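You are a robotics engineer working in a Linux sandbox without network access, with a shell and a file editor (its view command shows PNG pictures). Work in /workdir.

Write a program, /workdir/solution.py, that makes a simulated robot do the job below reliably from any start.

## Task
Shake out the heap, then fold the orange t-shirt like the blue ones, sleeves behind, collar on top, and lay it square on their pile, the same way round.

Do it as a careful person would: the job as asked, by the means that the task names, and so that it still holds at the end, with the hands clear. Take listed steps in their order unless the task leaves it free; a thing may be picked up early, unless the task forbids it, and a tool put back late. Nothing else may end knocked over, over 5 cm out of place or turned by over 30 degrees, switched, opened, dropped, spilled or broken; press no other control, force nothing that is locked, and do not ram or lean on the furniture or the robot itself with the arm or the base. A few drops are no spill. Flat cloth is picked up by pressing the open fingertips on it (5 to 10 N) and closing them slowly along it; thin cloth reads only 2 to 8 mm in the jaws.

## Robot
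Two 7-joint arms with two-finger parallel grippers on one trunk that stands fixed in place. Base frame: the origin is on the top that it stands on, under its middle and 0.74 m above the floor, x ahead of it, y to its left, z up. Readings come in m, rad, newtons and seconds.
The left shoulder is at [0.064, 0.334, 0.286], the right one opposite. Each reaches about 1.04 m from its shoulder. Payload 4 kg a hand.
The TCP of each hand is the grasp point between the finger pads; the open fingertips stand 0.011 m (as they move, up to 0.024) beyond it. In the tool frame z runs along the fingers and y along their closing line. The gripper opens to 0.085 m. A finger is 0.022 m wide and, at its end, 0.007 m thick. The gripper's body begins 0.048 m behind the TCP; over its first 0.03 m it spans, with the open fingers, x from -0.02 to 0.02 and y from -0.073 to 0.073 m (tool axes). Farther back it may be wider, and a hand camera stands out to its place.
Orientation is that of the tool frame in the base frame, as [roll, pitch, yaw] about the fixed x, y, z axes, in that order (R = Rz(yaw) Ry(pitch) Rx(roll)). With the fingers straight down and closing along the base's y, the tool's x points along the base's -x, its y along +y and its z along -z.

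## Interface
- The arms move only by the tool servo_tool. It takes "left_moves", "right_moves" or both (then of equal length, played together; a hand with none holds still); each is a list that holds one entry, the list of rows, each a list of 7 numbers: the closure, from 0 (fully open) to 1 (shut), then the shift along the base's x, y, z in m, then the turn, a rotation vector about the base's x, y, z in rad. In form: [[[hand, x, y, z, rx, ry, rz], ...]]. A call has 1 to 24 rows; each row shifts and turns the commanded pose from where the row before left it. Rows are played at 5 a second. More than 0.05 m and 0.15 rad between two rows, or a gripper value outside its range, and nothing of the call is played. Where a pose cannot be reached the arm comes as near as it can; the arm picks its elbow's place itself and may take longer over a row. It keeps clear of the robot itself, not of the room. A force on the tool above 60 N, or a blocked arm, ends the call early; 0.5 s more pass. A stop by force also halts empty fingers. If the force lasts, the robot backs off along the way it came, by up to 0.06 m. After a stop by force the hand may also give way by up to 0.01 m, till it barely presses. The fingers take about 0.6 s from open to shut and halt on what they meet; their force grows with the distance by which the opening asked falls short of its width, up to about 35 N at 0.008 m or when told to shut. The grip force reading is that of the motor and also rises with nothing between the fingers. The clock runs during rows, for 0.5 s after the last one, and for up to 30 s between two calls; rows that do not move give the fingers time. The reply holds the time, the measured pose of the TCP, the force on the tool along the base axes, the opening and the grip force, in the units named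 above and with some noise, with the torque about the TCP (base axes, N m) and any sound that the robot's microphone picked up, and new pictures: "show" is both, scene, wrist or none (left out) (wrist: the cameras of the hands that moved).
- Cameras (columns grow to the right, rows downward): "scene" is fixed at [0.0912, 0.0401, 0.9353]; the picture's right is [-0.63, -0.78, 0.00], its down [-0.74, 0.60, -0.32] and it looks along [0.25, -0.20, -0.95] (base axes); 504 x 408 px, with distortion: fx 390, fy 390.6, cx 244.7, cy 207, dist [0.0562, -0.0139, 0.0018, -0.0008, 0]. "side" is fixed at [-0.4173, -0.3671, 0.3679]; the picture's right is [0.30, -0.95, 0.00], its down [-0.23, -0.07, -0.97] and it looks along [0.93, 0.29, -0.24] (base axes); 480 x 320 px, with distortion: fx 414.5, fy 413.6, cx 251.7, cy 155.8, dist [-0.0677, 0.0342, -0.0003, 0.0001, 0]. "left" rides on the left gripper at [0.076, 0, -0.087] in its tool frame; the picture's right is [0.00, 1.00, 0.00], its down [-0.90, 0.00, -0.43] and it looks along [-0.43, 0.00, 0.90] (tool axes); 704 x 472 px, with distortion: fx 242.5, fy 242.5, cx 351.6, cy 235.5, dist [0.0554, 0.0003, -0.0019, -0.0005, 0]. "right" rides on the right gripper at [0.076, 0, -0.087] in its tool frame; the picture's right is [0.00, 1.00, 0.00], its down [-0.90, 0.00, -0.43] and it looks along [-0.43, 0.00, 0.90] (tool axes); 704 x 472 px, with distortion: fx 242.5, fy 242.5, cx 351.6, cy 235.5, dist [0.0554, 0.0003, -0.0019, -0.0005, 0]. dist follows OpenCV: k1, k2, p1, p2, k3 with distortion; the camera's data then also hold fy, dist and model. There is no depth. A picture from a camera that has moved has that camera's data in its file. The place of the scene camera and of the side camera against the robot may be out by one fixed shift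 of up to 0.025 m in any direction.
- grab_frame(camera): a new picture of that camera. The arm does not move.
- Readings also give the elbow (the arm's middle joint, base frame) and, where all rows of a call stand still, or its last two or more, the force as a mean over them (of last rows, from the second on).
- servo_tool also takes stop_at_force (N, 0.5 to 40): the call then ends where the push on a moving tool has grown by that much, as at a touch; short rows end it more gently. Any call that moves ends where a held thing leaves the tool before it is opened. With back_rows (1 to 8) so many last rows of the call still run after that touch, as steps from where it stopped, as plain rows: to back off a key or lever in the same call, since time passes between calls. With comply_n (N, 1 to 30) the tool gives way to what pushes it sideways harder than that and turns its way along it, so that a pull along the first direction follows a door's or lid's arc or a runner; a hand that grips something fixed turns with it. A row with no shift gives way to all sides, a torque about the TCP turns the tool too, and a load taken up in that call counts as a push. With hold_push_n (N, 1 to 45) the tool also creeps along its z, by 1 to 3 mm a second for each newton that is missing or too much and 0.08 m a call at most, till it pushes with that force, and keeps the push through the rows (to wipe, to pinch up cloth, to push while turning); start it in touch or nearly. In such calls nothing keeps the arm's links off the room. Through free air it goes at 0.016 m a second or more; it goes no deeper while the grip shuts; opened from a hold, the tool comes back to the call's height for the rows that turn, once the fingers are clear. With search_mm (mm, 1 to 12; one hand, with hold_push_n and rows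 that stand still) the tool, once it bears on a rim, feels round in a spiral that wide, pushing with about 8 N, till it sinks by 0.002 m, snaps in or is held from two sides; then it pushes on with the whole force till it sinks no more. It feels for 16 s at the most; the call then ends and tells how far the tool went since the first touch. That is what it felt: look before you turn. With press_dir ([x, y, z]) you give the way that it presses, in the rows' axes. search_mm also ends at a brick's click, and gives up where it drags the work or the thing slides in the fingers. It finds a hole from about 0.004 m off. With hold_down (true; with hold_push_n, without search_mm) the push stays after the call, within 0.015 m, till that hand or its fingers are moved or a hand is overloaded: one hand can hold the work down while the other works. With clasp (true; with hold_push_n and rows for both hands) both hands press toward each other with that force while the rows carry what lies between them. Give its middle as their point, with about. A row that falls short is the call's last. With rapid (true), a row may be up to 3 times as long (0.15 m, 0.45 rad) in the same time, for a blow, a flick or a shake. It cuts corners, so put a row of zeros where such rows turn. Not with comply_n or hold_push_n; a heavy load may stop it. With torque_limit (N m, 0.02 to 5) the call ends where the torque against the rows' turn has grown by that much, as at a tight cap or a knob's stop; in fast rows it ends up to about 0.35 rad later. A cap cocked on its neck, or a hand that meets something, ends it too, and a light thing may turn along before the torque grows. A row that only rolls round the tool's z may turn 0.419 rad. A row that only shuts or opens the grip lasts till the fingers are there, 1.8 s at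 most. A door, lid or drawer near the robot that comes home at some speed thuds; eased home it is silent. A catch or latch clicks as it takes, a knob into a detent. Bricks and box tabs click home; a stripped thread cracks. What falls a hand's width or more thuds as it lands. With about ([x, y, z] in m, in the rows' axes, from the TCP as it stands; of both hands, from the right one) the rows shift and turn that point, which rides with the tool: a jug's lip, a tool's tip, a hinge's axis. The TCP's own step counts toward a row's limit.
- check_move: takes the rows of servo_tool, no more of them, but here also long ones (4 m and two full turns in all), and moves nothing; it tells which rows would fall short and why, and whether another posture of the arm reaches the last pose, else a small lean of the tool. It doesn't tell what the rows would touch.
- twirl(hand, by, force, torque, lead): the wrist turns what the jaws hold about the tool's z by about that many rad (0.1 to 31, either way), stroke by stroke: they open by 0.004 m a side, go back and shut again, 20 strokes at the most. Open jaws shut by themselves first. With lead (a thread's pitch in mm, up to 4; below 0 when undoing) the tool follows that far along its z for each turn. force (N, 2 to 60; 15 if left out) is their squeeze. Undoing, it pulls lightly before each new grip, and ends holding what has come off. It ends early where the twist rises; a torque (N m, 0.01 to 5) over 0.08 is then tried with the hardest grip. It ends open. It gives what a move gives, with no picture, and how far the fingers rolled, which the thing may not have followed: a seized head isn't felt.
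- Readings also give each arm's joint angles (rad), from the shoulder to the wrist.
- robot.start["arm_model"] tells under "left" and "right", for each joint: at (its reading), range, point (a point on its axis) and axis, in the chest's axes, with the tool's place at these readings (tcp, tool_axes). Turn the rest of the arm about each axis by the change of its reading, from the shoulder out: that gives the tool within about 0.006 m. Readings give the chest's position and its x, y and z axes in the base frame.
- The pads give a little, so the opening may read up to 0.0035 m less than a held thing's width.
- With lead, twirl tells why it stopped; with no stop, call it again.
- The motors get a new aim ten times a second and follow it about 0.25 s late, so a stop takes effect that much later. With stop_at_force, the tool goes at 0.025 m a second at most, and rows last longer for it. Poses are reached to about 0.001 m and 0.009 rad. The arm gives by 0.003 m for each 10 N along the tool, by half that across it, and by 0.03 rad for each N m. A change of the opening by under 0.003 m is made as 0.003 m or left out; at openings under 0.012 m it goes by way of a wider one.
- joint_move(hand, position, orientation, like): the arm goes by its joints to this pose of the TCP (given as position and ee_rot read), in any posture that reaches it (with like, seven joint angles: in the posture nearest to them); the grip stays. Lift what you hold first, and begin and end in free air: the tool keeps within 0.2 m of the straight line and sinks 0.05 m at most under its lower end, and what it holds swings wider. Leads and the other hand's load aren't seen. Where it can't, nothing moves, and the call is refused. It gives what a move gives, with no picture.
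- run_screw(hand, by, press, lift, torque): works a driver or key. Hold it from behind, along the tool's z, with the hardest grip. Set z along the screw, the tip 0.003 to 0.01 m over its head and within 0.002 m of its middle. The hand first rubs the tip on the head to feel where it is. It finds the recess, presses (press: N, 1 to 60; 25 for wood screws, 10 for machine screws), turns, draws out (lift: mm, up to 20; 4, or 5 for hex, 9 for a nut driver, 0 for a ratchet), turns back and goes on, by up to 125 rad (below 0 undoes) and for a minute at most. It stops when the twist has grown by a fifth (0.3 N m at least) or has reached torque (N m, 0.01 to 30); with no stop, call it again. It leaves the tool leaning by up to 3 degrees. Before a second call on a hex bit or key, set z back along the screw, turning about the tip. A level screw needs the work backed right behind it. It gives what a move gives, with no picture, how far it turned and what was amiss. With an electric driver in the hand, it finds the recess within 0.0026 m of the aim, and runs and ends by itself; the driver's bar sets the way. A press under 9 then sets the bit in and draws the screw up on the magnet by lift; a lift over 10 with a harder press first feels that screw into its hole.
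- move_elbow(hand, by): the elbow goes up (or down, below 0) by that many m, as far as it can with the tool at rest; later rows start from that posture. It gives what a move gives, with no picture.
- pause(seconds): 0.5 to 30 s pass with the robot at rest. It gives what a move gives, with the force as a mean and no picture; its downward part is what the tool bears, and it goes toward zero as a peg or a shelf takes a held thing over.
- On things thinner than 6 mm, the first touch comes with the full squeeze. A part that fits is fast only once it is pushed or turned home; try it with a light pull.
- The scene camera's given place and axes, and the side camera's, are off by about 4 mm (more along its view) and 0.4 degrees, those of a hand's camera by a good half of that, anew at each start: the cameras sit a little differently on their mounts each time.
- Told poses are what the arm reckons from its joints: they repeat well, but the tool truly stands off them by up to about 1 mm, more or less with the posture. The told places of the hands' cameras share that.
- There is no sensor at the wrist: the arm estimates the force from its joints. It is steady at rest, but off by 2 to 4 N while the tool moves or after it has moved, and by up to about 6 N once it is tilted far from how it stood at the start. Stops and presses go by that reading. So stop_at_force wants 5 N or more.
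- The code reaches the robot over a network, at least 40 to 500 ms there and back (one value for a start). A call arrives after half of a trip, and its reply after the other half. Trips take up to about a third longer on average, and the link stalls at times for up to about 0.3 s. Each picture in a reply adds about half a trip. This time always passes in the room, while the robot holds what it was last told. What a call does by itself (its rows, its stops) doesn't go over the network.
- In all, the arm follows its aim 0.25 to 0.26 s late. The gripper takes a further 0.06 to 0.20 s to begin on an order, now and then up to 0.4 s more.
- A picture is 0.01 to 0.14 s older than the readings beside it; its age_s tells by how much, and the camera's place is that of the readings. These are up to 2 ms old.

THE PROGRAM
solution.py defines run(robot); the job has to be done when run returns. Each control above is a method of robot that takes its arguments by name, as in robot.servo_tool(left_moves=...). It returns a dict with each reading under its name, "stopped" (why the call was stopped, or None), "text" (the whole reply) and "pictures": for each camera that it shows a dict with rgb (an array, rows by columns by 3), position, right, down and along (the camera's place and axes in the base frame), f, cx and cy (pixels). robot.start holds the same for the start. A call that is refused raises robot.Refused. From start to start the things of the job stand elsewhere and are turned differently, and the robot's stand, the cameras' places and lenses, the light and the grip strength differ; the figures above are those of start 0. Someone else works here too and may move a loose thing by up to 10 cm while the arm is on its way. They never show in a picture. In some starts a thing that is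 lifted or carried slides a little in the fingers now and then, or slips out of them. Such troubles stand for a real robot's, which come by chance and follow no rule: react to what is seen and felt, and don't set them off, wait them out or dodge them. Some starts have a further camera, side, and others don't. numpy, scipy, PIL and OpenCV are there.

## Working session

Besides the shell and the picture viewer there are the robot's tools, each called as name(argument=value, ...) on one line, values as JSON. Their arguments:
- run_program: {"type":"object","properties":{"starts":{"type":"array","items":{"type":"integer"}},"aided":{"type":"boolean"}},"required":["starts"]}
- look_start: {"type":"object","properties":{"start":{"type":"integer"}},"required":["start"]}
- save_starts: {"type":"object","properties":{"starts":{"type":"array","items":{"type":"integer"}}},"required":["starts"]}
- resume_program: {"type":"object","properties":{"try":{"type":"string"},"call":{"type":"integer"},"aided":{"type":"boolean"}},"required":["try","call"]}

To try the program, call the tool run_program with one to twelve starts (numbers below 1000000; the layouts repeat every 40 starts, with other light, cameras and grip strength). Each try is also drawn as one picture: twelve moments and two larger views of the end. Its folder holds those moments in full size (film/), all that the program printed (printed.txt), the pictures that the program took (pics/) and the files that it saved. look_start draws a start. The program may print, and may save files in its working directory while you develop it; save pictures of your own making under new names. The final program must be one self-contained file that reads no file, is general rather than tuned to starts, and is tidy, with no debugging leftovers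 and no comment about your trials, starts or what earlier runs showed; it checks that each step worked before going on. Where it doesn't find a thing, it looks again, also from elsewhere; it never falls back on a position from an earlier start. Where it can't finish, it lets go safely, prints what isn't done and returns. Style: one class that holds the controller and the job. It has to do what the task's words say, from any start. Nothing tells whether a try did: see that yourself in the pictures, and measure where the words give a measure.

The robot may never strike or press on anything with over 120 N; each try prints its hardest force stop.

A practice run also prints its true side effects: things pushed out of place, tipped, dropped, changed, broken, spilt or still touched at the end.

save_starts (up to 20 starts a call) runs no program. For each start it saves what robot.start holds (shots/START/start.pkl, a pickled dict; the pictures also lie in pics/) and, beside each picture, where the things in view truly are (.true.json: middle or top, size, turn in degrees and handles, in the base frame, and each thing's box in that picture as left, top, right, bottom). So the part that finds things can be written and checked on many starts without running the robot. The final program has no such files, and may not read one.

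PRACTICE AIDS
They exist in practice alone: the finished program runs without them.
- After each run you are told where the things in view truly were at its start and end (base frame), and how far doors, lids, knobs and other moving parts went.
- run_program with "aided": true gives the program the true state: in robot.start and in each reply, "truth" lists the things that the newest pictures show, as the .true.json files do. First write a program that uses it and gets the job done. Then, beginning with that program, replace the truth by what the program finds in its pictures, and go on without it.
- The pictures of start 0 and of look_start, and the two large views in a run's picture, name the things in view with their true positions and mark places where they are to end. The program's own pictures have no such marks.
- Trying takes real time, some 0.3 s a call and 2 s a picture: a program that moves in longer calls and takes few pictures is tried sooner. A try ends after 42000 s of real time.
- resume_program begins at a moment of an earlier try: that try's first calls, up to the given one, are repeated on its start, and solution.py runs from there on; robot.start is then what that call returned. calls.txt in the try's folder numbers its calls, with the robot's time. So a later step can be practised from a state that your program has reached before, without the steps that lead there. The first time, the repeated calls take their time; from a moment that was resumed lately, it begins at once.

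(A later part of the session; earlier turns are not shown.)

```bash
cd /workdir; cat dev/p/5_hand.py dev/dbg.py
```

```text
    # Handling the cloth

    def approach(self, goals):
        """Bring hands over their goals, squaring the arms while the hands are still apart."""
        poses = {hand: self.parked(hand) for hand in HANDS}
        for hand, goal in goals.items():
            aside = (0, 0.05 * SIDE[hand] * (len(goals) - 1))
            poses[hand] = moved(goal, goal[XY] + aside, 0.19)
        self.travel(poses, fixed_end=False)
        for hand in goals:
            self.square_arm(hand)
        self.move({hand: [moved(goal, z=goal[Z] + 0.1)] for hand, goal in goals.items()})

    def touch_down(self, goals):
        """Lower open hands to their goals, or till they bear on something."""
        goals = dict(goals)
        while goals and self.play({hand: [goal] for hand, goal in goals.items()},
                                  step=0.02, stop_at_force=12):
            del goals[max(goals, key=lambda hand: self.reading[hand + "_force"][2])]

    def pinch(self, cloth, plan):
        """Press the open fingertips on the cloth and close them along it."""
        if plan.spots is None:
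            raise Setback("the shirt lies out of reach")
        spots, grasps = dict(plan.spots), dict(plan.grasps)
        for attempt in range(3):
            starts = {}
            for hand, spot in spots.items():
                grasp = grasps[hand]
                rise = (fingertip(spot.gap) + 0.002 - 0.0255) * np.cos(norm(grasp[LEAN]))
                starts[hand] = moved(grasp, grasp[XY] + self.sweep(spot, grasp), grasp[Z] + rise,
                                     gap=spot.gap)
            if attempt == 0:
                self.approach(starts)
                if not all(self.still_there(cloth, hand, spots[hand].point) for hand in spots):
                    if area(self.look(cloth.outline).mask ^ cloth.mask) > 0.25 * area(cloth.mask):
                        raise Setback("the shirt has been moved")
                    self.approach(starts)
                self.last = None
            self.move({hand: [moved(start, z=start[Z] + 0.045)] for hand, start in starts.items()})
            self.touch_down(starts)
            self.move({hand: self.closing(starts[hand], grasps[hand], self.at[hand][Z])
                       for hand in spots})
            spots = {hand: spot._replace(gap=spot.gap + 0.012)
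                     for hand, spot in spots.items() if not self.holds(hand)}
            if not spots:
                return
            self.move({hand: [moved(self.at[hand], z=self.at[hand][Z] + rise, gap=spot.gap)
                              for rise in (0.01, 0.02, 0.045)] for hand, spot in spots.items()})
            for hand, spot in spots.items():
                grasps[hand] = moved(grasps[hand], grasps[hand][XY] - 0.01 * towards(spot.out))
        raise Setback("the fingers found no cloth")

    @staticmethod
    def closing(start, grasp, z):
        """The way of a pinch. The hand rises as the closing fingers grow longer.

        It sways a little, because rows that only work the grip last much longer.
        """
        shares = np.array([0.2, 0.4, 0.6, 0.8, 1, 1, 1])
        way = start + shares[:, None] * (grasp - start)
        way[:5, XY] += 0.0008 * np.outer((-1, 1, -1, 1, -1), towards(grasp[YAW]))
        return moved(way, z=z + np.sqrt(shares) * (grasp[Z] - start[Z]))

    def release(self, aways, gap=0.036, loosen=0.0):
        """Open hands a little and draw them off the cloth, each by its own way.

        As they rise they close in by `loosen`, in case the hem lies taut round a finger of each.
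        """
        steps = ((0.1, 0, 0.0015, 1 / 3), (0.2, 0, 0.003, 2 / 3), (0.3, 0, 0.0045, 1),
                 (0.5, 0, 0.01, 1), (0.75, 0, 0.017, 1), (1, 0.3, 0.035, 1), (1, 1, 0.06, 1),
                 (1, 1, 0.1, 1))
        middle = np.mean([self.at[hand][XY] for hand in aways], 0)
        ways = {}
        for hand, away in aways.items():
            here = self.at[hand]
            inward = loosen * unit(middle - here[XY])
            ways[hand] = [moved(here, here[XY] + off * away + closer * inward, here[Z] + rise,
                                gap=opening * gap) for off, closer, rise, opening in steps]
        self.play(self.route(ways)[1])

    def smooth_out(self, hands, stroke):
        """Open hands and stroke out the creases that they have pinched."""
        steps = ((0, 0.001, 0.011), (0.02, 0.002, 0.022), (0.04, 0.002, 0.022), (0.33, 0.002, 0.022),
                 (0.66, 0.002, 0.022), (1, 0.004, 0.022), (1.2, 0.02, 0.03), (1.3, 0.06, 0.04),
                 (1.3, 0.1, 0.04))
        self.play(self.route({
            hand: [moved(self.at[hand], self.at[hand][XY] + share * stroke, self.at[hand][Z] + rise,
                         gap=gap) for share, rise, gap in steps] for hand in hands})[1])

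    def follow(self, ways, step=0.047):
        """Take what the hands hold along their ways, and over the pile where they cross it."""
        ways = subdivided(self.at, self.route(ways)[1], step, 0.14)
        for way in ways.values():
            floor = np.interp(self.pile_distance(way[:, XY]), (0.03, 0.065), (PILE_HEIGHT + 0.032, 0))
            way[:, Z] = np.maximum(way[:, Z], floor)
        self.move(ways)

    def stretch(self, limit):
        """Part the hands till the cloth between them is just taut. Returns their distance."""
        while True:
            line = self.at["left"][XY] - self.at["right"][XY]
            forces = np.subtract(self.reading["right_force"], self.reading["left_force"])
            slack = 3.5 - forces[XY] @ unit(line) / 2
            widen = min(0.012 if slack > 0 else slack / 600, limit - norm(line))
            if abs(widen) > 0.003:
                self.move({hand: [moved(here, here[XY] + SIDE[hand] * unit(line) * widen / 2)]
                           for hand, here in self.at.items()})
            if widen < 0.012:
                return norm(self.at["left"][XY] - self.at["right"][XY])

    def shake(self, hands):
        z = self.at[hands[0]][Z]
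        top = np.clip(0.5, z, z + 0.05)
        self.move({hand: [moved(self.at[hand], z=height)
                          for height in (top, top - 0.11, top, top - 0.11, z)] for hand in hands},
                  step=0.13)

    @staticmethod
    def drag_path(drop):
        return [(drop + 0.02, drop + 0.08, 0), (drop - 0.08, drop - 0.03, 0),
                (drop / 2 - 0.02, drop / 2 + 0.015, 0.1), (0.04, 0.06, 0.3), (0, 0.032, 0.3)]

    def plan_lay(self, hold, spots):
        def ways(spots, grasps, lay):
            down = self.hang_poses(spots, grasps, lay, hold.span, hold.splay,
                                   self.drag_path(hold.drop))
            up = self.carry(grasps, {hand: way[0] for hand, way in down.items()})
            return {hand: np.vstack([up[hand][1::2], down[hand][1:]]) for hand in spots}

        def choices(hands):
            return [(cost + 6 * sum(laid.lay is lay for laid in self.lays), lay)
                    for cost, lay in self.lay_places(hold, hands)]

        return self.plan(spots, choices, ways)

    def lay(self, cloth, hold, plan):
        """Pick the shirt up, shake it out and drag it down. Returns it as it then lies."""
        self.lays.append(Laid(hold, plan.choice))
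        self.pinch(cloth, plan)
        hands, lay, path = list(plan.spots), plan.choice, self.drag_path(hold.drop)
        span = min(norm(self.at[hands[0]][XY] - self.at[hands[-1]][XY]), hold.span)
        hung = self.hang_poses(plan.spots, plan.grasps, lay, span, hold.splay, path)
        self.follow(self.carry(self.at, {hand: way[0] for hand, way in hung.items()}))
        self.raise_elbows()
        if hold != BY_THE_SHOULDERS:
            if len(hands) == 2:
                span = self.stretch(hold.span)
            self.shake(hands)
        down = self.hang_poses(plan.spots, plan.grasps, lay, span, hold.splay, path[1:])
        inward = {hand: 0.005 * unit(lay.end - way[-1, XY]) for hand, way in down.items()}
        for hand in hands:
            down[hand][-1, XY] += inward[hand]
        self.follow(down)
        self.release({hand: 0.014 * lay.drag + 1.5 * inward[hand] for hand in hands},
                     loosen=0.02 * (span > 0.2))
        self.last = self.lays[-1]
        return self.look(place(lay.end, lay.drag, [
            (x, y) for x in (-hold.span / 2, hold.span / 2) for y in (0.02, -hold.drop)]))

    def let_go(self, lay_out=True):
        """Bring down whatever the hands still hold, and open them."""
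        hands = [hand for hand in HANDS if self.holds(hand)]
        empty = [hand for hand in HANDS if hand not in hands]
        if empty:
            self.play({hand: [moved(self.at[hand], z=self.at[hand][Z] + rise, gap=0.05)
                              for rise in (0.01, 0.02, 0.05)] for hand in empty})
        if hands:
            if lay_out and len(hands) == 1 and self.at[hands[0]][Z] > 0.09:
                self.attempt(self.drag_down, hands[0])
            places = np.array([self.at[hand][XY] for hand in hands])
            z = 0.04 + PILE_HEIGHT * (self.pile_distance(places).min() < 0.04)
            self.play(self.route({hand: [moved(self.at[hand], z=z, lean=(0, 0))]
                                  for hand in hands})[1])
            self.release(dict.fromkeys(hands, np.zeros(2)), gap=0.06)

    def drag_down(self, hand):
        """Lay the shirt that hangs from one hand out on free table."""
        self.travel({OTHER[hand]: self.parked(OTHER[hand])})
        lay = self.lay_places(BY_ONE_TIP, (hand,))[0][1]
        way = self.hang_poses({hand: None}, self.at, lay, 0, None,
                              self.drag_path(BY_ONE_TIP.drop))[hand]
        self.follow({hand: np.vstack([self.carry(self.at, {hand: way[0]})[hand], way[1:]])})
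        self.centre = lay.end - 0.2 * lay.drag



import time, pickle, traceback
CAP = 8000
MOCK = False
class Stop(Exception): pass
class Spy:
    def __init__(s, robot, owner): s.robot, s.owner, s.start, s.Refused, s.n = robot, owner, robot.start, robot.Refused, 0
    def __getattr__(s, k):
        def call(**kw):
            s.n += 1
            o = s.owner
            try: r = getattr(s.robot, k)(**kw)
            except s.Refused as e: o.log("    REFUSED", k, str(e)[:200]); o.hist.append((k, kw, {})); raise
            o.hist.append((k, kw, {a: b for a, b in r.items() if a != "pictures"}))
            for t in r.get("truth") or []:
                if "orange" in t["name"]: o.truth = t
            if r.get("stopped"): o.log("    stopped:", r["stopped"][:90], [r[h + "_force"] for h in HANDS])
            try:
                m = re.search(r"(left|right) hand out of reach(.*)", r.get("text", ""))
                if m and k == "servo_tool": o.log("    short row:", m[1], m[2][40:190], r[m[1] + "_joint angles"])
                if k in ("move_elbow", "joint_move"): h = kw["hand"]; o.log("   ", k, h, np.round(o.reading[h + "_joint angles"], 1), "->", np.round(r[h + "_joint angles"], 1), round(r["t"] - o.reading["t"], 1))
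            except Exception: o.log("logger", traceback.format_exc())
            if k == "grab_frame": o.pic = r["pictures"][kw["camera"]]["rgb"]
            return r
        return call
def px(p): i = (np.asarray(p) - GRID[0, 0]) / CELL; return (int(699 - i[1]), int(499 - i[0]))
class Dbg(ShirtFolder):
    def __init__(s, robot):
        s.f = open("log.txt", "w"); s.t0 = time.time(); s.hist = []; s.n = 0; s.truth = None; s.tag = "heap"; s.im = None; s.raw = robot; s.stacks = 0; s.quiet = False
        super().__init__(Spy(robot, s))
    def log(s, *a): print(*a, file=s.f, flush=True)
    def say(s, tag):
        L = s.reading
        s.log(f"[{L['t']:.0f}s {time.time()-s.t0:.0f} #{s.robot.n}] {tag}", *[f"{h[0]} {np.round(L[h+'_position'],3).tolist()} F{L[h+'_force']} w{L[h+'_grip_width']}" for h in HANDS])
    def save(s, bgr, tag):
        s.n += 1; s.file = f"m{s.n:02d}_{tag}.png"; cv2.imwrite(s.file, bgr)
    def snap(s, tag):
        if MOCK: s.raw.shot(tag); s.save(s.raw.film[-1], "s" + tag); return
        cam = "side" if "side" in s.robot.start["pictures"] else "scene"
        s.save(s.robot.grab_frame(camera=cam)["pictures"][cam]["rgb"][..., ::-1], "s" + tag)
    def play(s, ways, **kw):
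        goal = {h: np.array(w[-1]) for h, w in ways.items()}
        r = super().play(ways, **kw)
        for h in goal:
            m = s.measured(h); e = norm(m[XYZ] - goal[h][XYZ]); a = (rotation(m) * rotation(goal[h]).inv()).magnitude()
            if not r and (e > .007 or a > .08): s.log("    SHORT", h, round(e, 3), round(a, 2), goal[h].round(2), s.reading[h + "_joint angles"])
        return r
    def route(s, ways, start=None, fixed_end=False):
        r = super().route(ways, start, fixed_end)
        if start is None and not fixed_end and r[0] > 12: s.log("    route cost", round(r[0], 1))
        return r
    def look(s, expected=None, height=None):
        c = super().look(expected, height); s.say("looked " + s.tag)
        s.im = c.view.rgb[::-1, ::-1, ::-1].copy(); s.save(s.im, s.tag); s.top = s.file
        t = s.truth
        if t: s.log("   truth", {k: np.round(t[k], 3).tolist() for k in ("own_corners", "neck", "lies_open", "top_z") if k in t}, "area", round(area(c.mask), 3), "star", round(area(c.star), 4))
        pickle.dump(s.hist, open("hist.pkl", "wb"))
        if time.time() - s.t0 > CAP + {"side": 600, "end": 1500}.get(s.tag, 0): raise Stop
        return c
    def survey(s):
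        super().survey(); s.say("surveyed"); s.log("   table", round(area(s.edge_distance > 0), 3))
        np.save("edge.npy", s.edge_distance.astype("f2"))
    def find_pile(s, near):
        r = super().find_pile(near)
        if s.pile: s.log("   pile", s.pile.centre.round(3), np.degrees(heading(s.pile.collar)).round(1), s.pile.size.round(3), r)
        return r
    def plan(s, spots, choices, ways):
        t = time.time(); p = super().plan(spots, choices, ways)
        if s.quiet: return p
        s.log(f"   plan {p.cost:.1f} ({time.time()-t:.1f}s)", [q.point.round(3).tolist() for q in spots], p.spots and {h[0]: p.grasps[h][:6].round(2).tolist() for h in p.spots}, (p.choice.end.round(2).tolist(), int(np.degrees(heading(p.choice.drag))), int(p.choice.side)) if isinstance(p.choice, Lay) else "")
        return p
    def pinch(s, cloth, plan):
        if plan.spots and s.im is not None:
            for h, q in plan.spots.items():
                g = plan.grasps[h]; m = g[XY] + s.sweep(q, g); j = left_of(towards(g[YAW])) * q.gap / 2
                cv2.line(s.im, px(m - j), px(m + j), (0, 0, 255) if h == "left" else (255, 0, 0), 1)
            cv2.imwrite(s.top, s.im)
        super().pinch(cloth, plan); s.say("pinched")
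    def still_there(s, cloth, hand, point):
        r = super().still_there(cloth, hand, point)
        if not r: s.log("    ALARM"); s.save(s.view(hand).rgb[::-1, ::-1, ::-1], "moved")
        return r
    def stretch(s, limit):
        a = norm(s.at["left"][XY] - s.at["right"][XY]); r = super().stretch(limit); s.say(f"stretched {a:.3f} -> {r:.3f}"); return r
    def offers(s, cloth):
        o = list(super().offers(cloth)); s.log("   offers", [(NAME[h], round(c)) for c, h, _ in o], "diameter", round(cdist(cloth.outline, cloth.outline).max(), 3)); return o
    def lay(s, cloth, hold, plan):
        s.tag = NAME[hold]; s.log("  LAY", s.tag, round(plan.cost, 1), (plan.choice.end.round(2).tolist(), int(np.degrees(heading(plan.choice.drag))), int(plan.choice.side)))
        return super().lay(cloth, hold, plan)
    def recognise(s, cloth, drag):
        r = super().recognise(cloth, drag); s.log("   shape", round(float(r.match), 2), r.face_up, "corners", r.corners is not None, "cuffs", r.cuffs is not None); return r
    def fit_flat(s, cloth, collar):
        r = super().fit_flat(cloth, collar); x = local(r.hem, r.ahead, cloth.points)[:, 0]
        s.log("   flat", r.hem.round(3), np.degrees(heading(r.ahead)).round(1), round(r.share, 2), round(x.min(), 3), round(x.max(), 3)); return r
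    def fit_strip(s, cloth, flat):
        r = super().fit_strip(cloth, flat); q = local(r.hem, r.ahead, cloth.points)
        s.log("   strip", r.hem.round(3), np.degrees(heading(r.ahead)).round(1), round(r.share, 2), q.min(0).round(3), q.max(0).round(3), [round(np.ptp(q[abs(q[:, 1] - y) < .004, 0]), 3) for y in (.03, .12, .21, .3, .35) if y < q[:, 1].max()]); return r
    def later_cost(s, *a):
        s.quiet = True; r = super().later_cost(*a); s.quiet = False; return r
    def is_flat(s, *a): r = super().is_flat(*a); s.log("   is flat", r); return r
    def fold_sides(s, *a): s.tag = "side"; return super().fold_sides(*a)
    def stack(s, *a): s.tag = "end"; s.stacks += 1; return super().stack(*a)
    def wrists(s, tag):
        for h in HANDS: s.save(s.robot.grab_frame(camera=h)["pictures"][h]["rgb"][..., ::-1], "w" + tag + h[0])
    def follow(s, ways, step=0.047):
        if s.tag != "end" or step != .033: return super().follow(ways, step)
        s.log("   path", {h: local(s.pile.centre, s.pile.collar, w[:, XY]).round(3).tolist() for h, w in ways.items()})
        s.snap("hang"); s.wrists("hang"); s.say("hang"); s.hem()
        super().follow({h: w[:2] for h, w in ways.items()}, step); s.snap("mid"); s.wrists("mid"); s.say("mid"); s.hem()
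        super().follow({h: w[2:] for h, w in ways.items()}, step); s.snap("down"); s.say("down"); s.hem()
    def hem(s):
        if s.truth: P = np.array(s.truth["own_corners"] + [s.truth["neck"]]); s.log("   on pile", np.c_[local(s.pile.centre, s.pile.collar, P[:, :2]), P[:, 2]].round(3).tolist(), s.truth["top_z"])
    def is_neat(s, cloth):
        r = super().is_neat(cloth); q = local(s.pile.centre, s.pile.collar, cloth.points); s.hem(); s.snap("end")
        s.log("STACK", "OK" if r else "BAD", np.percentile(q, (0, 1, 99, 100), axis=0).round(3).T.tolist())
        if time.time() - s.t0 > CAP - 900 or s.stacks >= 3: raise Stop
        return False
    def do_job(s):
        try: super().do_job()
        except Setback as e: s.say("SETBACK " + str(e)[:80]); s.tag = "again"; raise
        except Stop: raise
        except Exception: s.log(traceback.format_exc()); s.tag = "again"; raise
NAME = {BY_ONE_TIP: "rope", BY_A_FLAP: "flap", BY_THE_ENDS: "diam", BY_THE_SLEEVES: "sleeves", BY_THE_HEM: "flat", TO_CHANGE_HANDS: "swap", BY_THE_SHOULDERS: "back"}
def run(robot):
    e = Dbg(robot)
    try: e.work()
    except Stop: pass
    except Exception: e.log(traceback.format_exc()); print("error")
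    pickle.dump(e.hist, open("hist.pkl", "wb")); e.say("end")
```

```bash
cd /workdir; cat dev/p/6_job.py
```

```text
    # Spreading the shirt

    @staticmethod
    def tip(cloth, point, inset=0.018, gap=0.05):
        near = cloth.points[norm(cloth.points - point, axis=1) < 0.06]
        out = unit(point - near.mean(0))
        return Spot(point - inset * out, heading(out), False, gap)

    def tips(self, cloth, origin):
        """The points of the shirt that stick out, those farthest from an origin first."""
        points = cloth.outline[cv2.convexHull(cloth.outline.astype(np.float32),
                                              returnPoints=False)[:, 0]]
        found = []
        for point in points[np.argsort(-norm(points - origin, axis=1))]:
            if all(norm(point - other) > 0.05 for other in found):
                found.append(point)
        return found

    @staticmethod
    def flap(cloth, held):
        """What sticks out most from the side of a shirt that hung from a point, if anything."""
        body = despeckled(cloth.mask, 0.034)
        depth = norm(cloth.points - held, axis=1)
        lengths = (CELL * ndimage.distance_transform_edt(~body)[cloth.mask]
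                   * (depth > 0.13) * (depth < depth.max() - 0.07))
        return cloth.points[lengths.argmax()] if body.any() and lengths.max() > 0.006 else None

    def hem_spots(self, cloth, corners):
        along = unit(corners[1] - corners[0])
        out = left_of(along) * np.sign(left_of(along) @ (corners[0] - cloth.points.mean(0)))
        spots = []
        for corner, inward in zip(corners, (along, -along)):
            points = local(corner + 0.024 * inward, out, cloth.points)
            edge = points[(abs(points[:, 0]) < 0.008) & (abs(points[:, 1]) < 0.06), 1]
            depth = 0.026 - (edge.max() if len(edge) else 0)
            spots.append(Spot(corner + 0.024 * inward - depth * out, heading(out), True, 0.036))
        return spots

    def lays_since(self, holds):
        """The holds used since the last of some kinds."""
        return list(itertools.takewhile(lambda hold: hold not in holds,
                                        (laid.hold for laid in reversed(self.lays))))

    def offers(self, cloth):
        """The ways to take the shirt next, each with a cost for the work that then remains.

        What hangs lowest from any point is a corner or a cuff, and what hangs lowest from
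        that lies diagonally opposite. Held by these ends, the shirt opens but for one fold.
        Only the collar and the hem lead to each other; a sleeve between them is the way out.
        """
        hold, lay = self.last or (None, None)
        held = cloth.points.mean(0) if lay is None else lay.end + 0.3 * bool(hold.span) * lay.drag
        tips = self.tips(cloth, held)[:5]
        for tip in tips:
            shorter = norm(tips[0] - held) - norm(tip - held)
            yield 200 + 300 * shorter, BY_ONE_TIP, [self.tip(cloth, tip, 0.016)]
        if lay is None:
            return
        if hold == BY_ONE_TIP and cdist(cloth.outline, cloth.outline).max() < 0.43:
            flap = self.flap(cloth, held)
            if flap is not None:
                yield 180, BY_A_FLAP, [self.tip(cloth, flap, 0.016)]

        first = self.tips(cloth, tips[0])[0]
        ends = first, self.tips(cloth, first)[0]
        used = self.lays_since(ROPES)
        shape = self.recognise(cloth, lay.drag) if hold.span else None
        doubt = 300 * max(0.9 - shape.match, 0) if shape else 0
        tries = len(self.lays_since([BY_THE_ENDS]))
        if norm(ends[0] - ends[1]) > 0.44 - 0.008 * max(tries - 4, 0) * (shape is None):
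            yield (100 + 50 * used.count(BY_THE_ENDS) + doubt, BY_THE_ENDS,
                   [self.tip(cloth, end) for end in ends])
        if shape is None or shape.match < 0.7:
            return

        face_up = shape.face_up
        if face_up is None:
            face_up = hold == BY_THE_SLEEVES and lay.side < 0
        order = slice(None, None, -1 if face_up else 1)
        if shape.cuffs:
            yield (45 + 40 * used.count(BY_THE_SLEEVES) + doubt, BY_THE_SLEEVES,
                   [self.tip(cloth, cuff, 0.022, 0.06) for cuff in shape.cuffs[order]])
        if shape.corners:
            clean = area(cloth.mask) > (0.098 if hold == BY_THE_ENDS else 0.088)
            cost = 25 * used.count(BY_THE_HEM) + 70 * (not clean) + doubt
            spots = self.hem_spots(cloth, shape.corners[order])
            yield cost, BY_THE_HEM, spots
            yield cost + 30 + 30 * used.count(TO_CHANGE_HANDS), TO_CHANGE_HANDS, spots

    def choose_lay(self, cloth):
        """The cheapest offer and its plan. Setbacks blur the costs, so as not to recur."""
        offers = [(cost + self.random.uniform(0, 10 * self.setbacks), hold, spots)
                  for cost, hold, spots in self.offers(cloth)]
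        least, best = np.inf, None
        for cost, hold, spots in sorted(offers, key=lambda offer: offer[0]):
            if cost + 5 < least:
                plan = self.plan_lay(hold, spots)
                if plan.spots and cost + plan.cost < least:
                    least, best = cost + plan.cost, (hold, plan)
        if best is None:
            raise Setback("the shirt lies out of reach")
        return best

    def spread(self):
        """Shake the shirt out and lay it down till it is flat and face down, with room to fold."""
        cloth = self.look()
        while self.reading["t"] < TIME_LIMIT:
            hold, plan = self.choose_lay(cloth)
            cloth = self.lay(cloth, hold, plan)
            if hold == BY_THE_HEM:
                flat = self.fit_flat(cloth, -plan.choice.drag)
                if self.is_flat(cloth, flat) and max(self.fold_costs(cloth.points, flat)) < IMPOSSIBLE:
                    return cloth, flat
        raise Setback("the shirt does not lie flat")

    def is_flat(self, cloth, flat):
        """Whether the shirt lies face down with both sleeves out, judged less strictly in time."""
        leniency = min(self.lays_since(ROPES).count(BY_THE_HEM) - 1, 3)
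        x = local(flat.hem, flat.ahead, cloth.points)[:, 0]
        return (area(cloth.star) < 0.0003 and flat.share > 0.92 - 0.03 * leniency
                and min(x.max(), -x.min()) > 0.175 - 0.005 * leniency)

    def fold_costs(self, points, flat):
        """The costs of folding in each side of a flat shirt, and of stacking it."""
        plans = [self.plan_side(points, flat, side) for side in (1, -1)] + [self.plan_stack(flat)]
        return [plan.cost if plan else IMPOSSIBLE for plan in plans]

    # Folding

    @staticmethod
    def edge_spot(origin, ahead, point, out, gap, leeway=0.0):
        """A spot at an edge, given in axes of its own."""
        return Spot(place(origin, ahead, point), heading(place(0, ahead, out)), True, gap, leeway)

    @staticmethod
    def swing(spots, grasps, targets):
        """Ways that take pinched spots through upright arcs to their targets."""
        shares = np.linspace(0, 1, 9)[1:]
        ways = {}
        for (hand, spot), target in zip(spots.items(), targets):
            grasp, line = grasps[hand], target - spot.point
            ways[hand] = moved(
                np.tile(grasp, (8, 1)),
                grasp[XY] + np.outer(1 - np.cos(np.pi * shares), target - grasp[XY]) / 2,
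                grasp[Z] + (0.037 - grasp[Z]) * shares + 0.35 * norm(line) * np.sin(np.pi * shares),
                lean=np.outer(1 - shares, grasp[LEAN]) + 0.3 * np.outer(shares, unit(line)))
        return ways

    def plan_side(self, points, flat, side):
        """How to fold in what lies beyond the fold line on one side; None if nothing does."""
        x, y = (local(flat.hem, flat.ahead, points) * (side, 1)).T
        beyond = x > FOLD_LINE + 0.022
        rows = []
        if np.sum(beyond & (y < 0.2)) > 10:
            rows.append(max(y[beyond].min(), -0.005) + 0.022)
        if np.sum(beyond & (y >= 0.2)) > 10:
            rows.append(y[np.argmax((x + 0.4 * y) * beyond * (y >= 0.2))] - 0.024)
        if not rows:
            return None
        points = np.array([(x[abs(y - row) < 0.008].max() - 0.026, row) for row in rows])
        points[:, 0] = np.maximum(points[:, 0], FOLD_LINE + 0.005)
        if len(rows) == 2 and rows[1] - rows[0] < 0.13:
            points = points[1:]
        spots = [self.edge_spot(flat.hem, flat.ahead, point * (side, 1), (side, 0), 0.036, 0.026)
                 for point in points]
        points[:, 0] -= np.maximum(2 * (points[:, 0] - FOLD_LINE) + 0.012 * (points[:, 1] < 0.2), 0.04)
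        targets = place(flat.hem, flat.ahead, points * (side, 1))
        return self.plan(spots, lambda hands: [(0, targets)], self.swing)

    def fold_sides(self, cloth, flat):
        """Fold both sides in, with their sleeves. Returns the strip that is left, and its axes."""
        middle = place(flat.hem, flat.ahead, list(itertools.product(
            (-0.06, 0, 0.06), np.linspace(0.025, 0.355, 8))))
        for side in (1, -1) * 3:
            if lookup(cloth.mask, middle).mean() < 0.85:
                raise Setback("the shirt no longer lies flat")
            plan = self.plan_side(cloth.points, flat, side)
            if plan is None:
                continue
            self.pinch(cloth, plan)
            try:
                self.follow(self.swing(plan.spots, self.at, plan.choice))
                self.smooth_out(plan.spots, 0.022 * side * left_of(flat.ahead))
            except Setback:
                self.let_go(lay_out=False)
            cloth = self.look(place(flat.hem, flat.ahead, [(0, 0), (0, LENGTH)]))
        strip = self.fit_strip(cloth, flat)
        if strip.share < 0.9 or area(cloth.star) > 0.001:
            raise Setback("the sides are not folded in evenly")
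        return cloth, strip

    # Stacking

    def stack_path(self, row, neck):
        """The path of the shoulders, pinched at a row of the strip, as it is laid on the pile.

        The hem lands where it leaves just enough cloth to reach the far edge and, from
        there, the near one.
        """
        edge = self.pile.size[1] / 2
        landing, end = neck - 3 * edge - 0.02, edge - (neck - row) + 0.012
        path = [(landing, row + 0.075, 0), (landing, row + 0.045, 0), (-edge - 0.022, row - 0.135, 0),
                (-edge + 0.045, row - 0.17, 0), (end - 0.075, 0.143, -0.1), (end - 0.03, 0.083, -0.2),
                (end, 0.04, -0.3)]
        return np.array(path) + (0, PILE_HEIGHT, 0)

    def lay_on_pile(self):
        return Lay(self.pile.centre, -self.pile.collar, 1)

    def stack_ways(self, spots, grasps, choice):
        """Ways that peel the strip off the table, carry it to the pile and lay it down."""
        path, peel = choice
        span = norm(spots["left"].point - spots["right"].point) + 0.004
        down = self.hang_poses(spots, grasps, self.lay_on_pile(), span, None, path)
        shares, rises = np.array([(0, 0.06), (0.6, 0.55), (1, 1)]).T
        up = {hand: moved(np.tile(grasp, (3, 1)), grasp[XY] + np.outer(shares, peel),
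                          grasp[Z] + rises * (path[0, 1] - grasp[Z]))
              for hand, grasp in grasps.items()}
        over = self.carry({hand: up[hand][-1] for hand in HANDS},
                          {hand: down[hand][0] for hand in HANDS})
        return {hand: np.vstack([up[hand], over[hand][2:-1], down[hand]]) for hand in HANDS}

    def plan_stack(self, strip, column=0.074, row=LENGTH - 0.048, neck=LENGTH):
        spots = [self.edge_spot(strip.hem, strip.ahead, (x, row), (0, 1), 0.054)
                 for x in (-column, column)]
        path = self.stack_path(row, neck)
        choices = [(cost, (path, -peel * strip.ahead)) for cost, peel in ((0, 0.26), (3, 0.18), (7, 0.1))]
        return self.plan(spots, lambda hands: choices, self.stack_ways)

    def stack(self, cloth, strip):
        """Hang the strip from its shoulders and fold it in half as it is laid on the pile."""
        x, y = local(strip.hem, strip.ahead, cloth.points).T
        column = np.clip(abs(np.percentile(x[y > y.max() - 0.09], (1, 99))).mean() - 0.022,
                         0.066, 0.078)
        row = np.mean([y[abs(x - at) < 0.008].max() for at in (-column, column)]) - 0.038
        self.find_pile(self.pile.centre)
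        plan = self.plan_stack(strip, column, row, y.max())
        self.pinch(cloth, plan)
        ways, down = self.stack_ways(plan.spots, self.at, plan.choice), plan.choice[0][1:]
        self.follow({hand: way[:-len(down)] for hand, way in ways.items()}, step=0.04)
        self.raise_elbows()
        self.reading = self.robot.pause(seconds=1.0)
        span = self.stretch(2 * column + 0.004)
        self.follow(self.hang_poses(plan.spots, plan.grasps, self.lay_on_pile(), span, None, down),
                    step=0.033)
        self.smooth_out(HANDS, 0.045 * self.pile.collar)

    def look_at_pile(self):
        corners = np.array([(-0.5, -0.5), (0.5, 0.5)]) * self.pile.size
        return self.look(place(self.pile.centre, self.pile.collar, corners), PILE_HEIGHT + 0.012)

    def is_neat(self, cloth):
        """Whether the shirt covers the pile, print up, with nothing sticking out."""
        points = local(self.pile.centre, self.pile.collar, cloth.points)
        low, high = np.percentile(points, (1, 99), axis=0)
        misses = np.r_[low + self.pile.size / 2, high - self.pile.size / 2]
        beside = self.blue_mask(cloth.view) & ~grown(cloth.mask, 0.03)
        return (abs(misses).max() < 0.02 and abs(high - low - self.pile.size).max() < 0.022
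                and (np.maximum(low - points, points - high) < 0.013).all()
                and area(cloth.star) > 0.001 and area(beside) < 0.0005)

    def take_back(self, cloth):
        """Lay the shirt from the pile back on the table by its shoulders."""
        pile = self.pile
        x, y = local(pile.centre, pile.collar, cloth.points).T
        row = min(y[abs(abs(x) - 0.068) < 0.008].max() - 0.055, 0.052)
        plan = self.plan_lay(BY_THE_SHOULDERS, [
            self.edge_spot(pile.centre, pile.collar, (column, row), (0, 1), 0.042)
            for column in (0.068, -0.068)])
        cloth = self.lay(cloth, BY_THE_SHOULDERS, plan)
        lay, self.last = plan.choice, None
        hem = local(lay.end, lay.drag, cloth.points)[:, 1].min()
        return cloth, Flat(lay.end + hem * lay.drag, lay.drag, 1)

    def do_job(self):
        if self.pile is None:
            self.survey()
        cloth, flat = self.spread()
        for tries_left in (2, 1, 0):
            self.stack(*self.fold_sides(cloth, flat))
            cloth = self.look_at_pile()
            if self.is_neat(cloth):
                return
            if not tries_left or self.reading["t"] > TIME_LIMIT:
                raise Setback("the shirt does not lie square on the pile")
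            cloth, flat = self.take_back(cloth)

    def attempt(self, step, *arguments):
        """Take a step. Returns what went wrong, if anything."""
        try:
            step(*arguments)
        except (Setback, self.robot.Refused, ValueError) as setback:
            return setback
        return None

    def work(self):
        """Do the job, starting over after a setback for as long as there is time."""
        while setback := self.attempt(self.do_job):
            self.attempt(self.let_go)
            self.setbacks += 1
            if self.reading["t"] > TIME_LIMIT or self.setbacks > 20:
                print(f"The shirt is not neatly folded on the pile: {setback}.")
                break
        self.attempt(self.play, {hand: [moved(here, z=max(here[Z], 0.25))]
                                 for hand, here in self.at.items()})


def run(robot):
    ShirtFolder(robot).work()
```

```bash
cd /workdir/dev; cat m8.py; echo ------; cat m5.py; echo ------; cat ds.py; echo -----; cat k1.py; echo ----; cat ed.py
```

```text
from ds import *
T=[]
for rs in sys.argv[1].split(','):
    d='/workdir/runs/'+rs.replace('/','_start'); best=None
    for e in [e for e in frames(d) if e['tag']][:9]:
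        v=see(e); on=v.seen&(F.edge_distance>.012); lk=despeckled((v.warmth>.2)&(v.warmth<.5)&on&~grown(largest(despeckled(v.warmth>.5,.002)),.008),.002)
        if best is None or lk.sum()>best[0]: best=(lk.sum(),v,lk)
    _,v,lk=best; im=v.rgb[...,::-1].copy(); im[abs(F.edge_distance)<.0021]=(0,0,255); im[lk]=(255,0,255); im=im[::-1,::-1].copy()
    cv2.putText(im,rs,(3,26),0,.9,(0,255,255),2); T.append(im)
cv2.imwrite('/workdir/v/a.png',mont(T,3,.85))
------
"""m5.py run/start: masks of the looks"""
from ds import *
T=[]
for rs in sys.argv[1].split(','):
  d='/workdir/runs/'+rs.replace('/','_start')
  for e in [e for e in frames(d) if e['tag']][:int(sys.argv[2])]:
    v=see(e); c=cloth(v); im=v.rgb[...,::-1].copy(); im[c.mask&~ndimage.binary_erosion(c.mask)]=(0,0,255); im[c.star]=(255,0,255)
    w=cv2.applyColorMap(np.uint8(np.clip(v.warmth*200+60,0,255)),cv2.COLORMAP_JET); w[~v.seen]=0
    i,j=((c.points.mean(0)-GRID[0,0])/CELL).astype(int)
    for a in (im,w):
        a=cv2.copyMakeBorder(a,150,150,150,150,0)[i:i+300,j:j+300][::-1,::-1].copy(); cv2.putText(a,e['cam']+' %.2f'%np.median(v.warmth[c.mask]),(3,16),0,.6,(255,255,255),2); T.append(a)
  print(rs,F.tint)
cv2.imwrite('/workdir/v/a.png',mont(T,6,1))
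------
"""Replay of saved pictures through the present code."""
import sys,glob,re,pickle,json,os; sys.path.insert(0,'/workdir/dev')
from core import *; from mont import mont; from g2 import load, proj
class R:
    def grab_frame(s,camera): return {'pictures':{camera:s.pic}}
_r=R(); _r.start=pickle.load(open('/workdir/shots/32/start.pkl','rb')); F=ShirtFolder(_r)
def px(p): i=(np.asarray(p)-GRID[0,0])/CELL; return (int(699-i[1]),int(499-i[0]))
def frames(d):
    H=pickle.load(open(d+'/hist.pkl','rb')); fs=[f for f in sorted(glob.glob(d+'/pics/*.png')) if '/000_' not in f]
    G=[]; last={}
    for i,(k,kw,r) in enumerate(H):
        last={**last,**r}
        if k=='grab_frame': G.append((i+1,kw['camera'],last))
    log=open(d+'/log.txt').read(); looks={int(m[1]):m[2] for m in re.finditer(r'#(\d+)\] looked (\w+)',log)}
    m=re.search(r'pile \[ ?(\S+) +(\S+) *\] (\S+) \[(\S+) +(\S+) *\]',log); v=[float(x) for x in m.groups()]
    F.pile=Pile(np.array(v[:2]),towards(np.radians(v[2])),np.array(v[3:])); F.edge_distance=np.load(d+'/edge.npy').astype(float); F.tint={}
    out=[]
    for (n,c,r),f in zip(G,fs):
        assert c in f,(c,f)
        out.append(dict(n=n,cam=c,r=r,f=f,tag=looks.get(n),truth=next((t for t in r.get('truth') or [] if 'orange' in t['name']),None),all=r.get('truth')))
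    for e in out[:3]: see(e,0.)
    return out
def see(e,height=None):
    _r.pic=load(e['f']); F.reading=e['r']; F.at={h:F.measured(h) for h in HANDS}; return F.view(e['cam'],height)
def cloth(v):
    mask,star=F.shirt_mask(v); return Cloth(mask,GRID[mask],GRID[mask&~ndimage.binary_erosion(mask)],star,v)
-----
"""nominal plans on all layouts"""
import sys,time,pickle; sys.path.insert(0,'/workdir/dev')
from core import *; from mont import mont
LAY = pickle.load(open('/workdir/dev/lay.pkl', 'rb')); LAY[25]['pile'] = np.array([.35, .32]); LAY[25]['yaw'] = 93
class R: pass
r=R(); r.start=pickle.load(open('/workdir/shots/32/start.pkl','rb')); f=ShirtFolder(r)
def px(p): i=(np.asarray(p)-GRID[0,0])/CELL; return np.int32(np.stack([699-i[...,1],499-i[...,0]],-1))
def setup(k):
    L=LAY[k]; e=float(np.nanmedian(L['edge'][:2])); r2=2**.5
    if L['straight']: poly=np.array([(e,.6),(e,-.6),(e-.24,-.6),(e-.62,-.22),(-.15,-.22),(-.15,.22),(e-.62,.22),(e-.24,.6)])
    else:
        uv=lambda u,v:((u+v)/r2,(v-u)/r2); poly=np.array([uv(e,.58),uv(e,-.62),(-.24,-.55),(-.24,.1),(-.05,.29),(.58*r2-.29,.29)])
    m=np.zeros(GRID.shape[:2],'u1'); cv2.fillPoly(m,[np.int32((poly-GRID[0,0])[:,::-1]/CELL)],1); top=hull(m>0)
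    f.edge_distance=CELL*(ndimage.distance_transform_edt(top)-ndimage.distance_transform_edt(~top))
    f.pile=Pile(np.array(L['pile']),towards(np.radians(L['yaw']+90)),np.array([.193,.233])); f.places.clear(); f.ease={h:f.ease_map(h) for h in HANDS}; f.at={h:f.parked(h) for h in HANDS}
    im=np.zeros(top.shape+(3,),'u1'); im[top]=(90,130,90); im[f.pile_distance(GRID)<0]=(200,130,60); im[UPRIGHT_DISTANCE<.047]=200
    return im[::-1,::-1].copy()
def shirt(hem,ahead,P=OUTLINE):
    m=np.zeros(GRID.shape[:2],'u1'); cv2.fillPoly(m,[np.int32((place(hem,ahead,P)-GRID[0,0])[:,::-1]/CELL)],1); m=m>0
    return Cloth(m,GRID[m],GRID[m&~ndimage.binary_erosion(m)],m&False,None)
def cost(p): return f"{p.cost:5.1f}"+(f"({max(norm(g[LEAN]) for g in p.grasps.values()):.2f})" if p.spots else '(----)')
if __name__=='__main__':
  out=[]
  for k in map(int,sys.argv[1].split(',')):
    im=setup(k); t=time.time(); tx=f'{k:2d}'
    c,l=f.lay_places(BY_ONE_TIP,('left',))[0]; cv2.arrowedLine(im,px(l.end-.45*l.drag).tolist(),px(l.end).tolist(),(0,0,0),2); tx+=f' rope {c:4.1f}'
    sp=[Spot(l.end,heading(l.drag),False,.05),Spot(l.end-.45*l.drag,heading(-l.drag),False,.05)]; p=f.plan_lay(BY_THE_ENDS,sp); l=p.choice; tx+=f' ends {p.cost:5.1f}'
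    cv2.polylines(im,[px(place(l.end,l.drag,[(-.22,0),(.22,0),(0,-.28)]))],True,(0,255,255),1)
    best=[]
    for s in (1,-1):
        for o in (1,-1):
            sp=[Spot(place(l.end,l.drag,(s*.2,-.03)),heading(place(0,l.drag,(s,0))),False,.06),Spot(place(l.end,l.drag,(-s*.1,-.26)),heading(place(0,l.drag,(-s*.6,-1))),False,.06)][::o]
            best.append(f.plan_lay(BY_THE_SLEEVES,sp))
    tx+=' sl '+' '.join(f'{p.cost:5.1f}' for p in best); tx+=' hem'
    for p in best:
        if not p.spots: tx+='   ---'; continue
        l=p.choice; cv2.polylines(im,[px(place(l.end,l.drag,[(-.2,0),(.2,0),(.15,-.3),(-.15,-.3)]))],True,(255,0,255) if l.side>0 else (255,255,0),1)
        sp=[Spot(place(l.end,l.drag,(x*l.side,-.28)),heading(-l.drag),True,.036) for x in (-.135,.135)]; q=f.plan_lay(BY_THE_HEM,sp); tx+=f' {q.cost:5.1f}'
    l=q.choice if q.spots else f.lay_places(BY_THE_HEM,HANDS)[0][1]; fl=Flat(l.end+.026*l.drag,-l.drag,1); cv2.polylines(im,[px(place(fl.hem,fl.ahead,OUTLINE))],True,(0,140,255),2)
    tx+=f' th {np.degrees(heading(fl.ahead)):4.0f} side '+' '.join(cost(f.plan_side(shirt(fl.hem,fl.ahead).points,fl,s)) for s in (1,-1))
    p=f.plan_stack(fl,.072,.372,.42); tx+=' stack '+cost(p)+(f' {norm(p.choice[1]):.2f}' if p.spots else '')
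    tx+=' back '+cost(f.plan_lay(BY_THE_SHOULDERS,[f.edge_spot(f.pile.centre,f.pile.collar,(x,.05),(0,1),.042) for x in (.068,-.068)]))
    print(tx,f'{time.time()-t:.0f}s',flush=True); cv2.putText(im,str(k),(150,90),0,1,(255,255,255),2); out.append(im[50:440,90:600])
  cv2.imwrite(f'/workdir/v/{sys.argv[2]}.png',mont(out,4,.7))
----
def sub(f,a,b,cnt=1):
    s=open(f).read(); assert s.count(a)>=1,(f,a); open(f,'w').write(s.replace(a,b,cnt))
def between(f,a,b,new):
    s=open(f).read(); i=s.index(a); j=s.index(b,i) if b else len(s); open(f,'w').write(s[:i]+new+s[j:])
H,M,V,P,D,J=('/workdir/dev/p/'+n+'.py' for n in ('1_head','2_motion','3_vision','4_plan','5_hand','6_job'))
```

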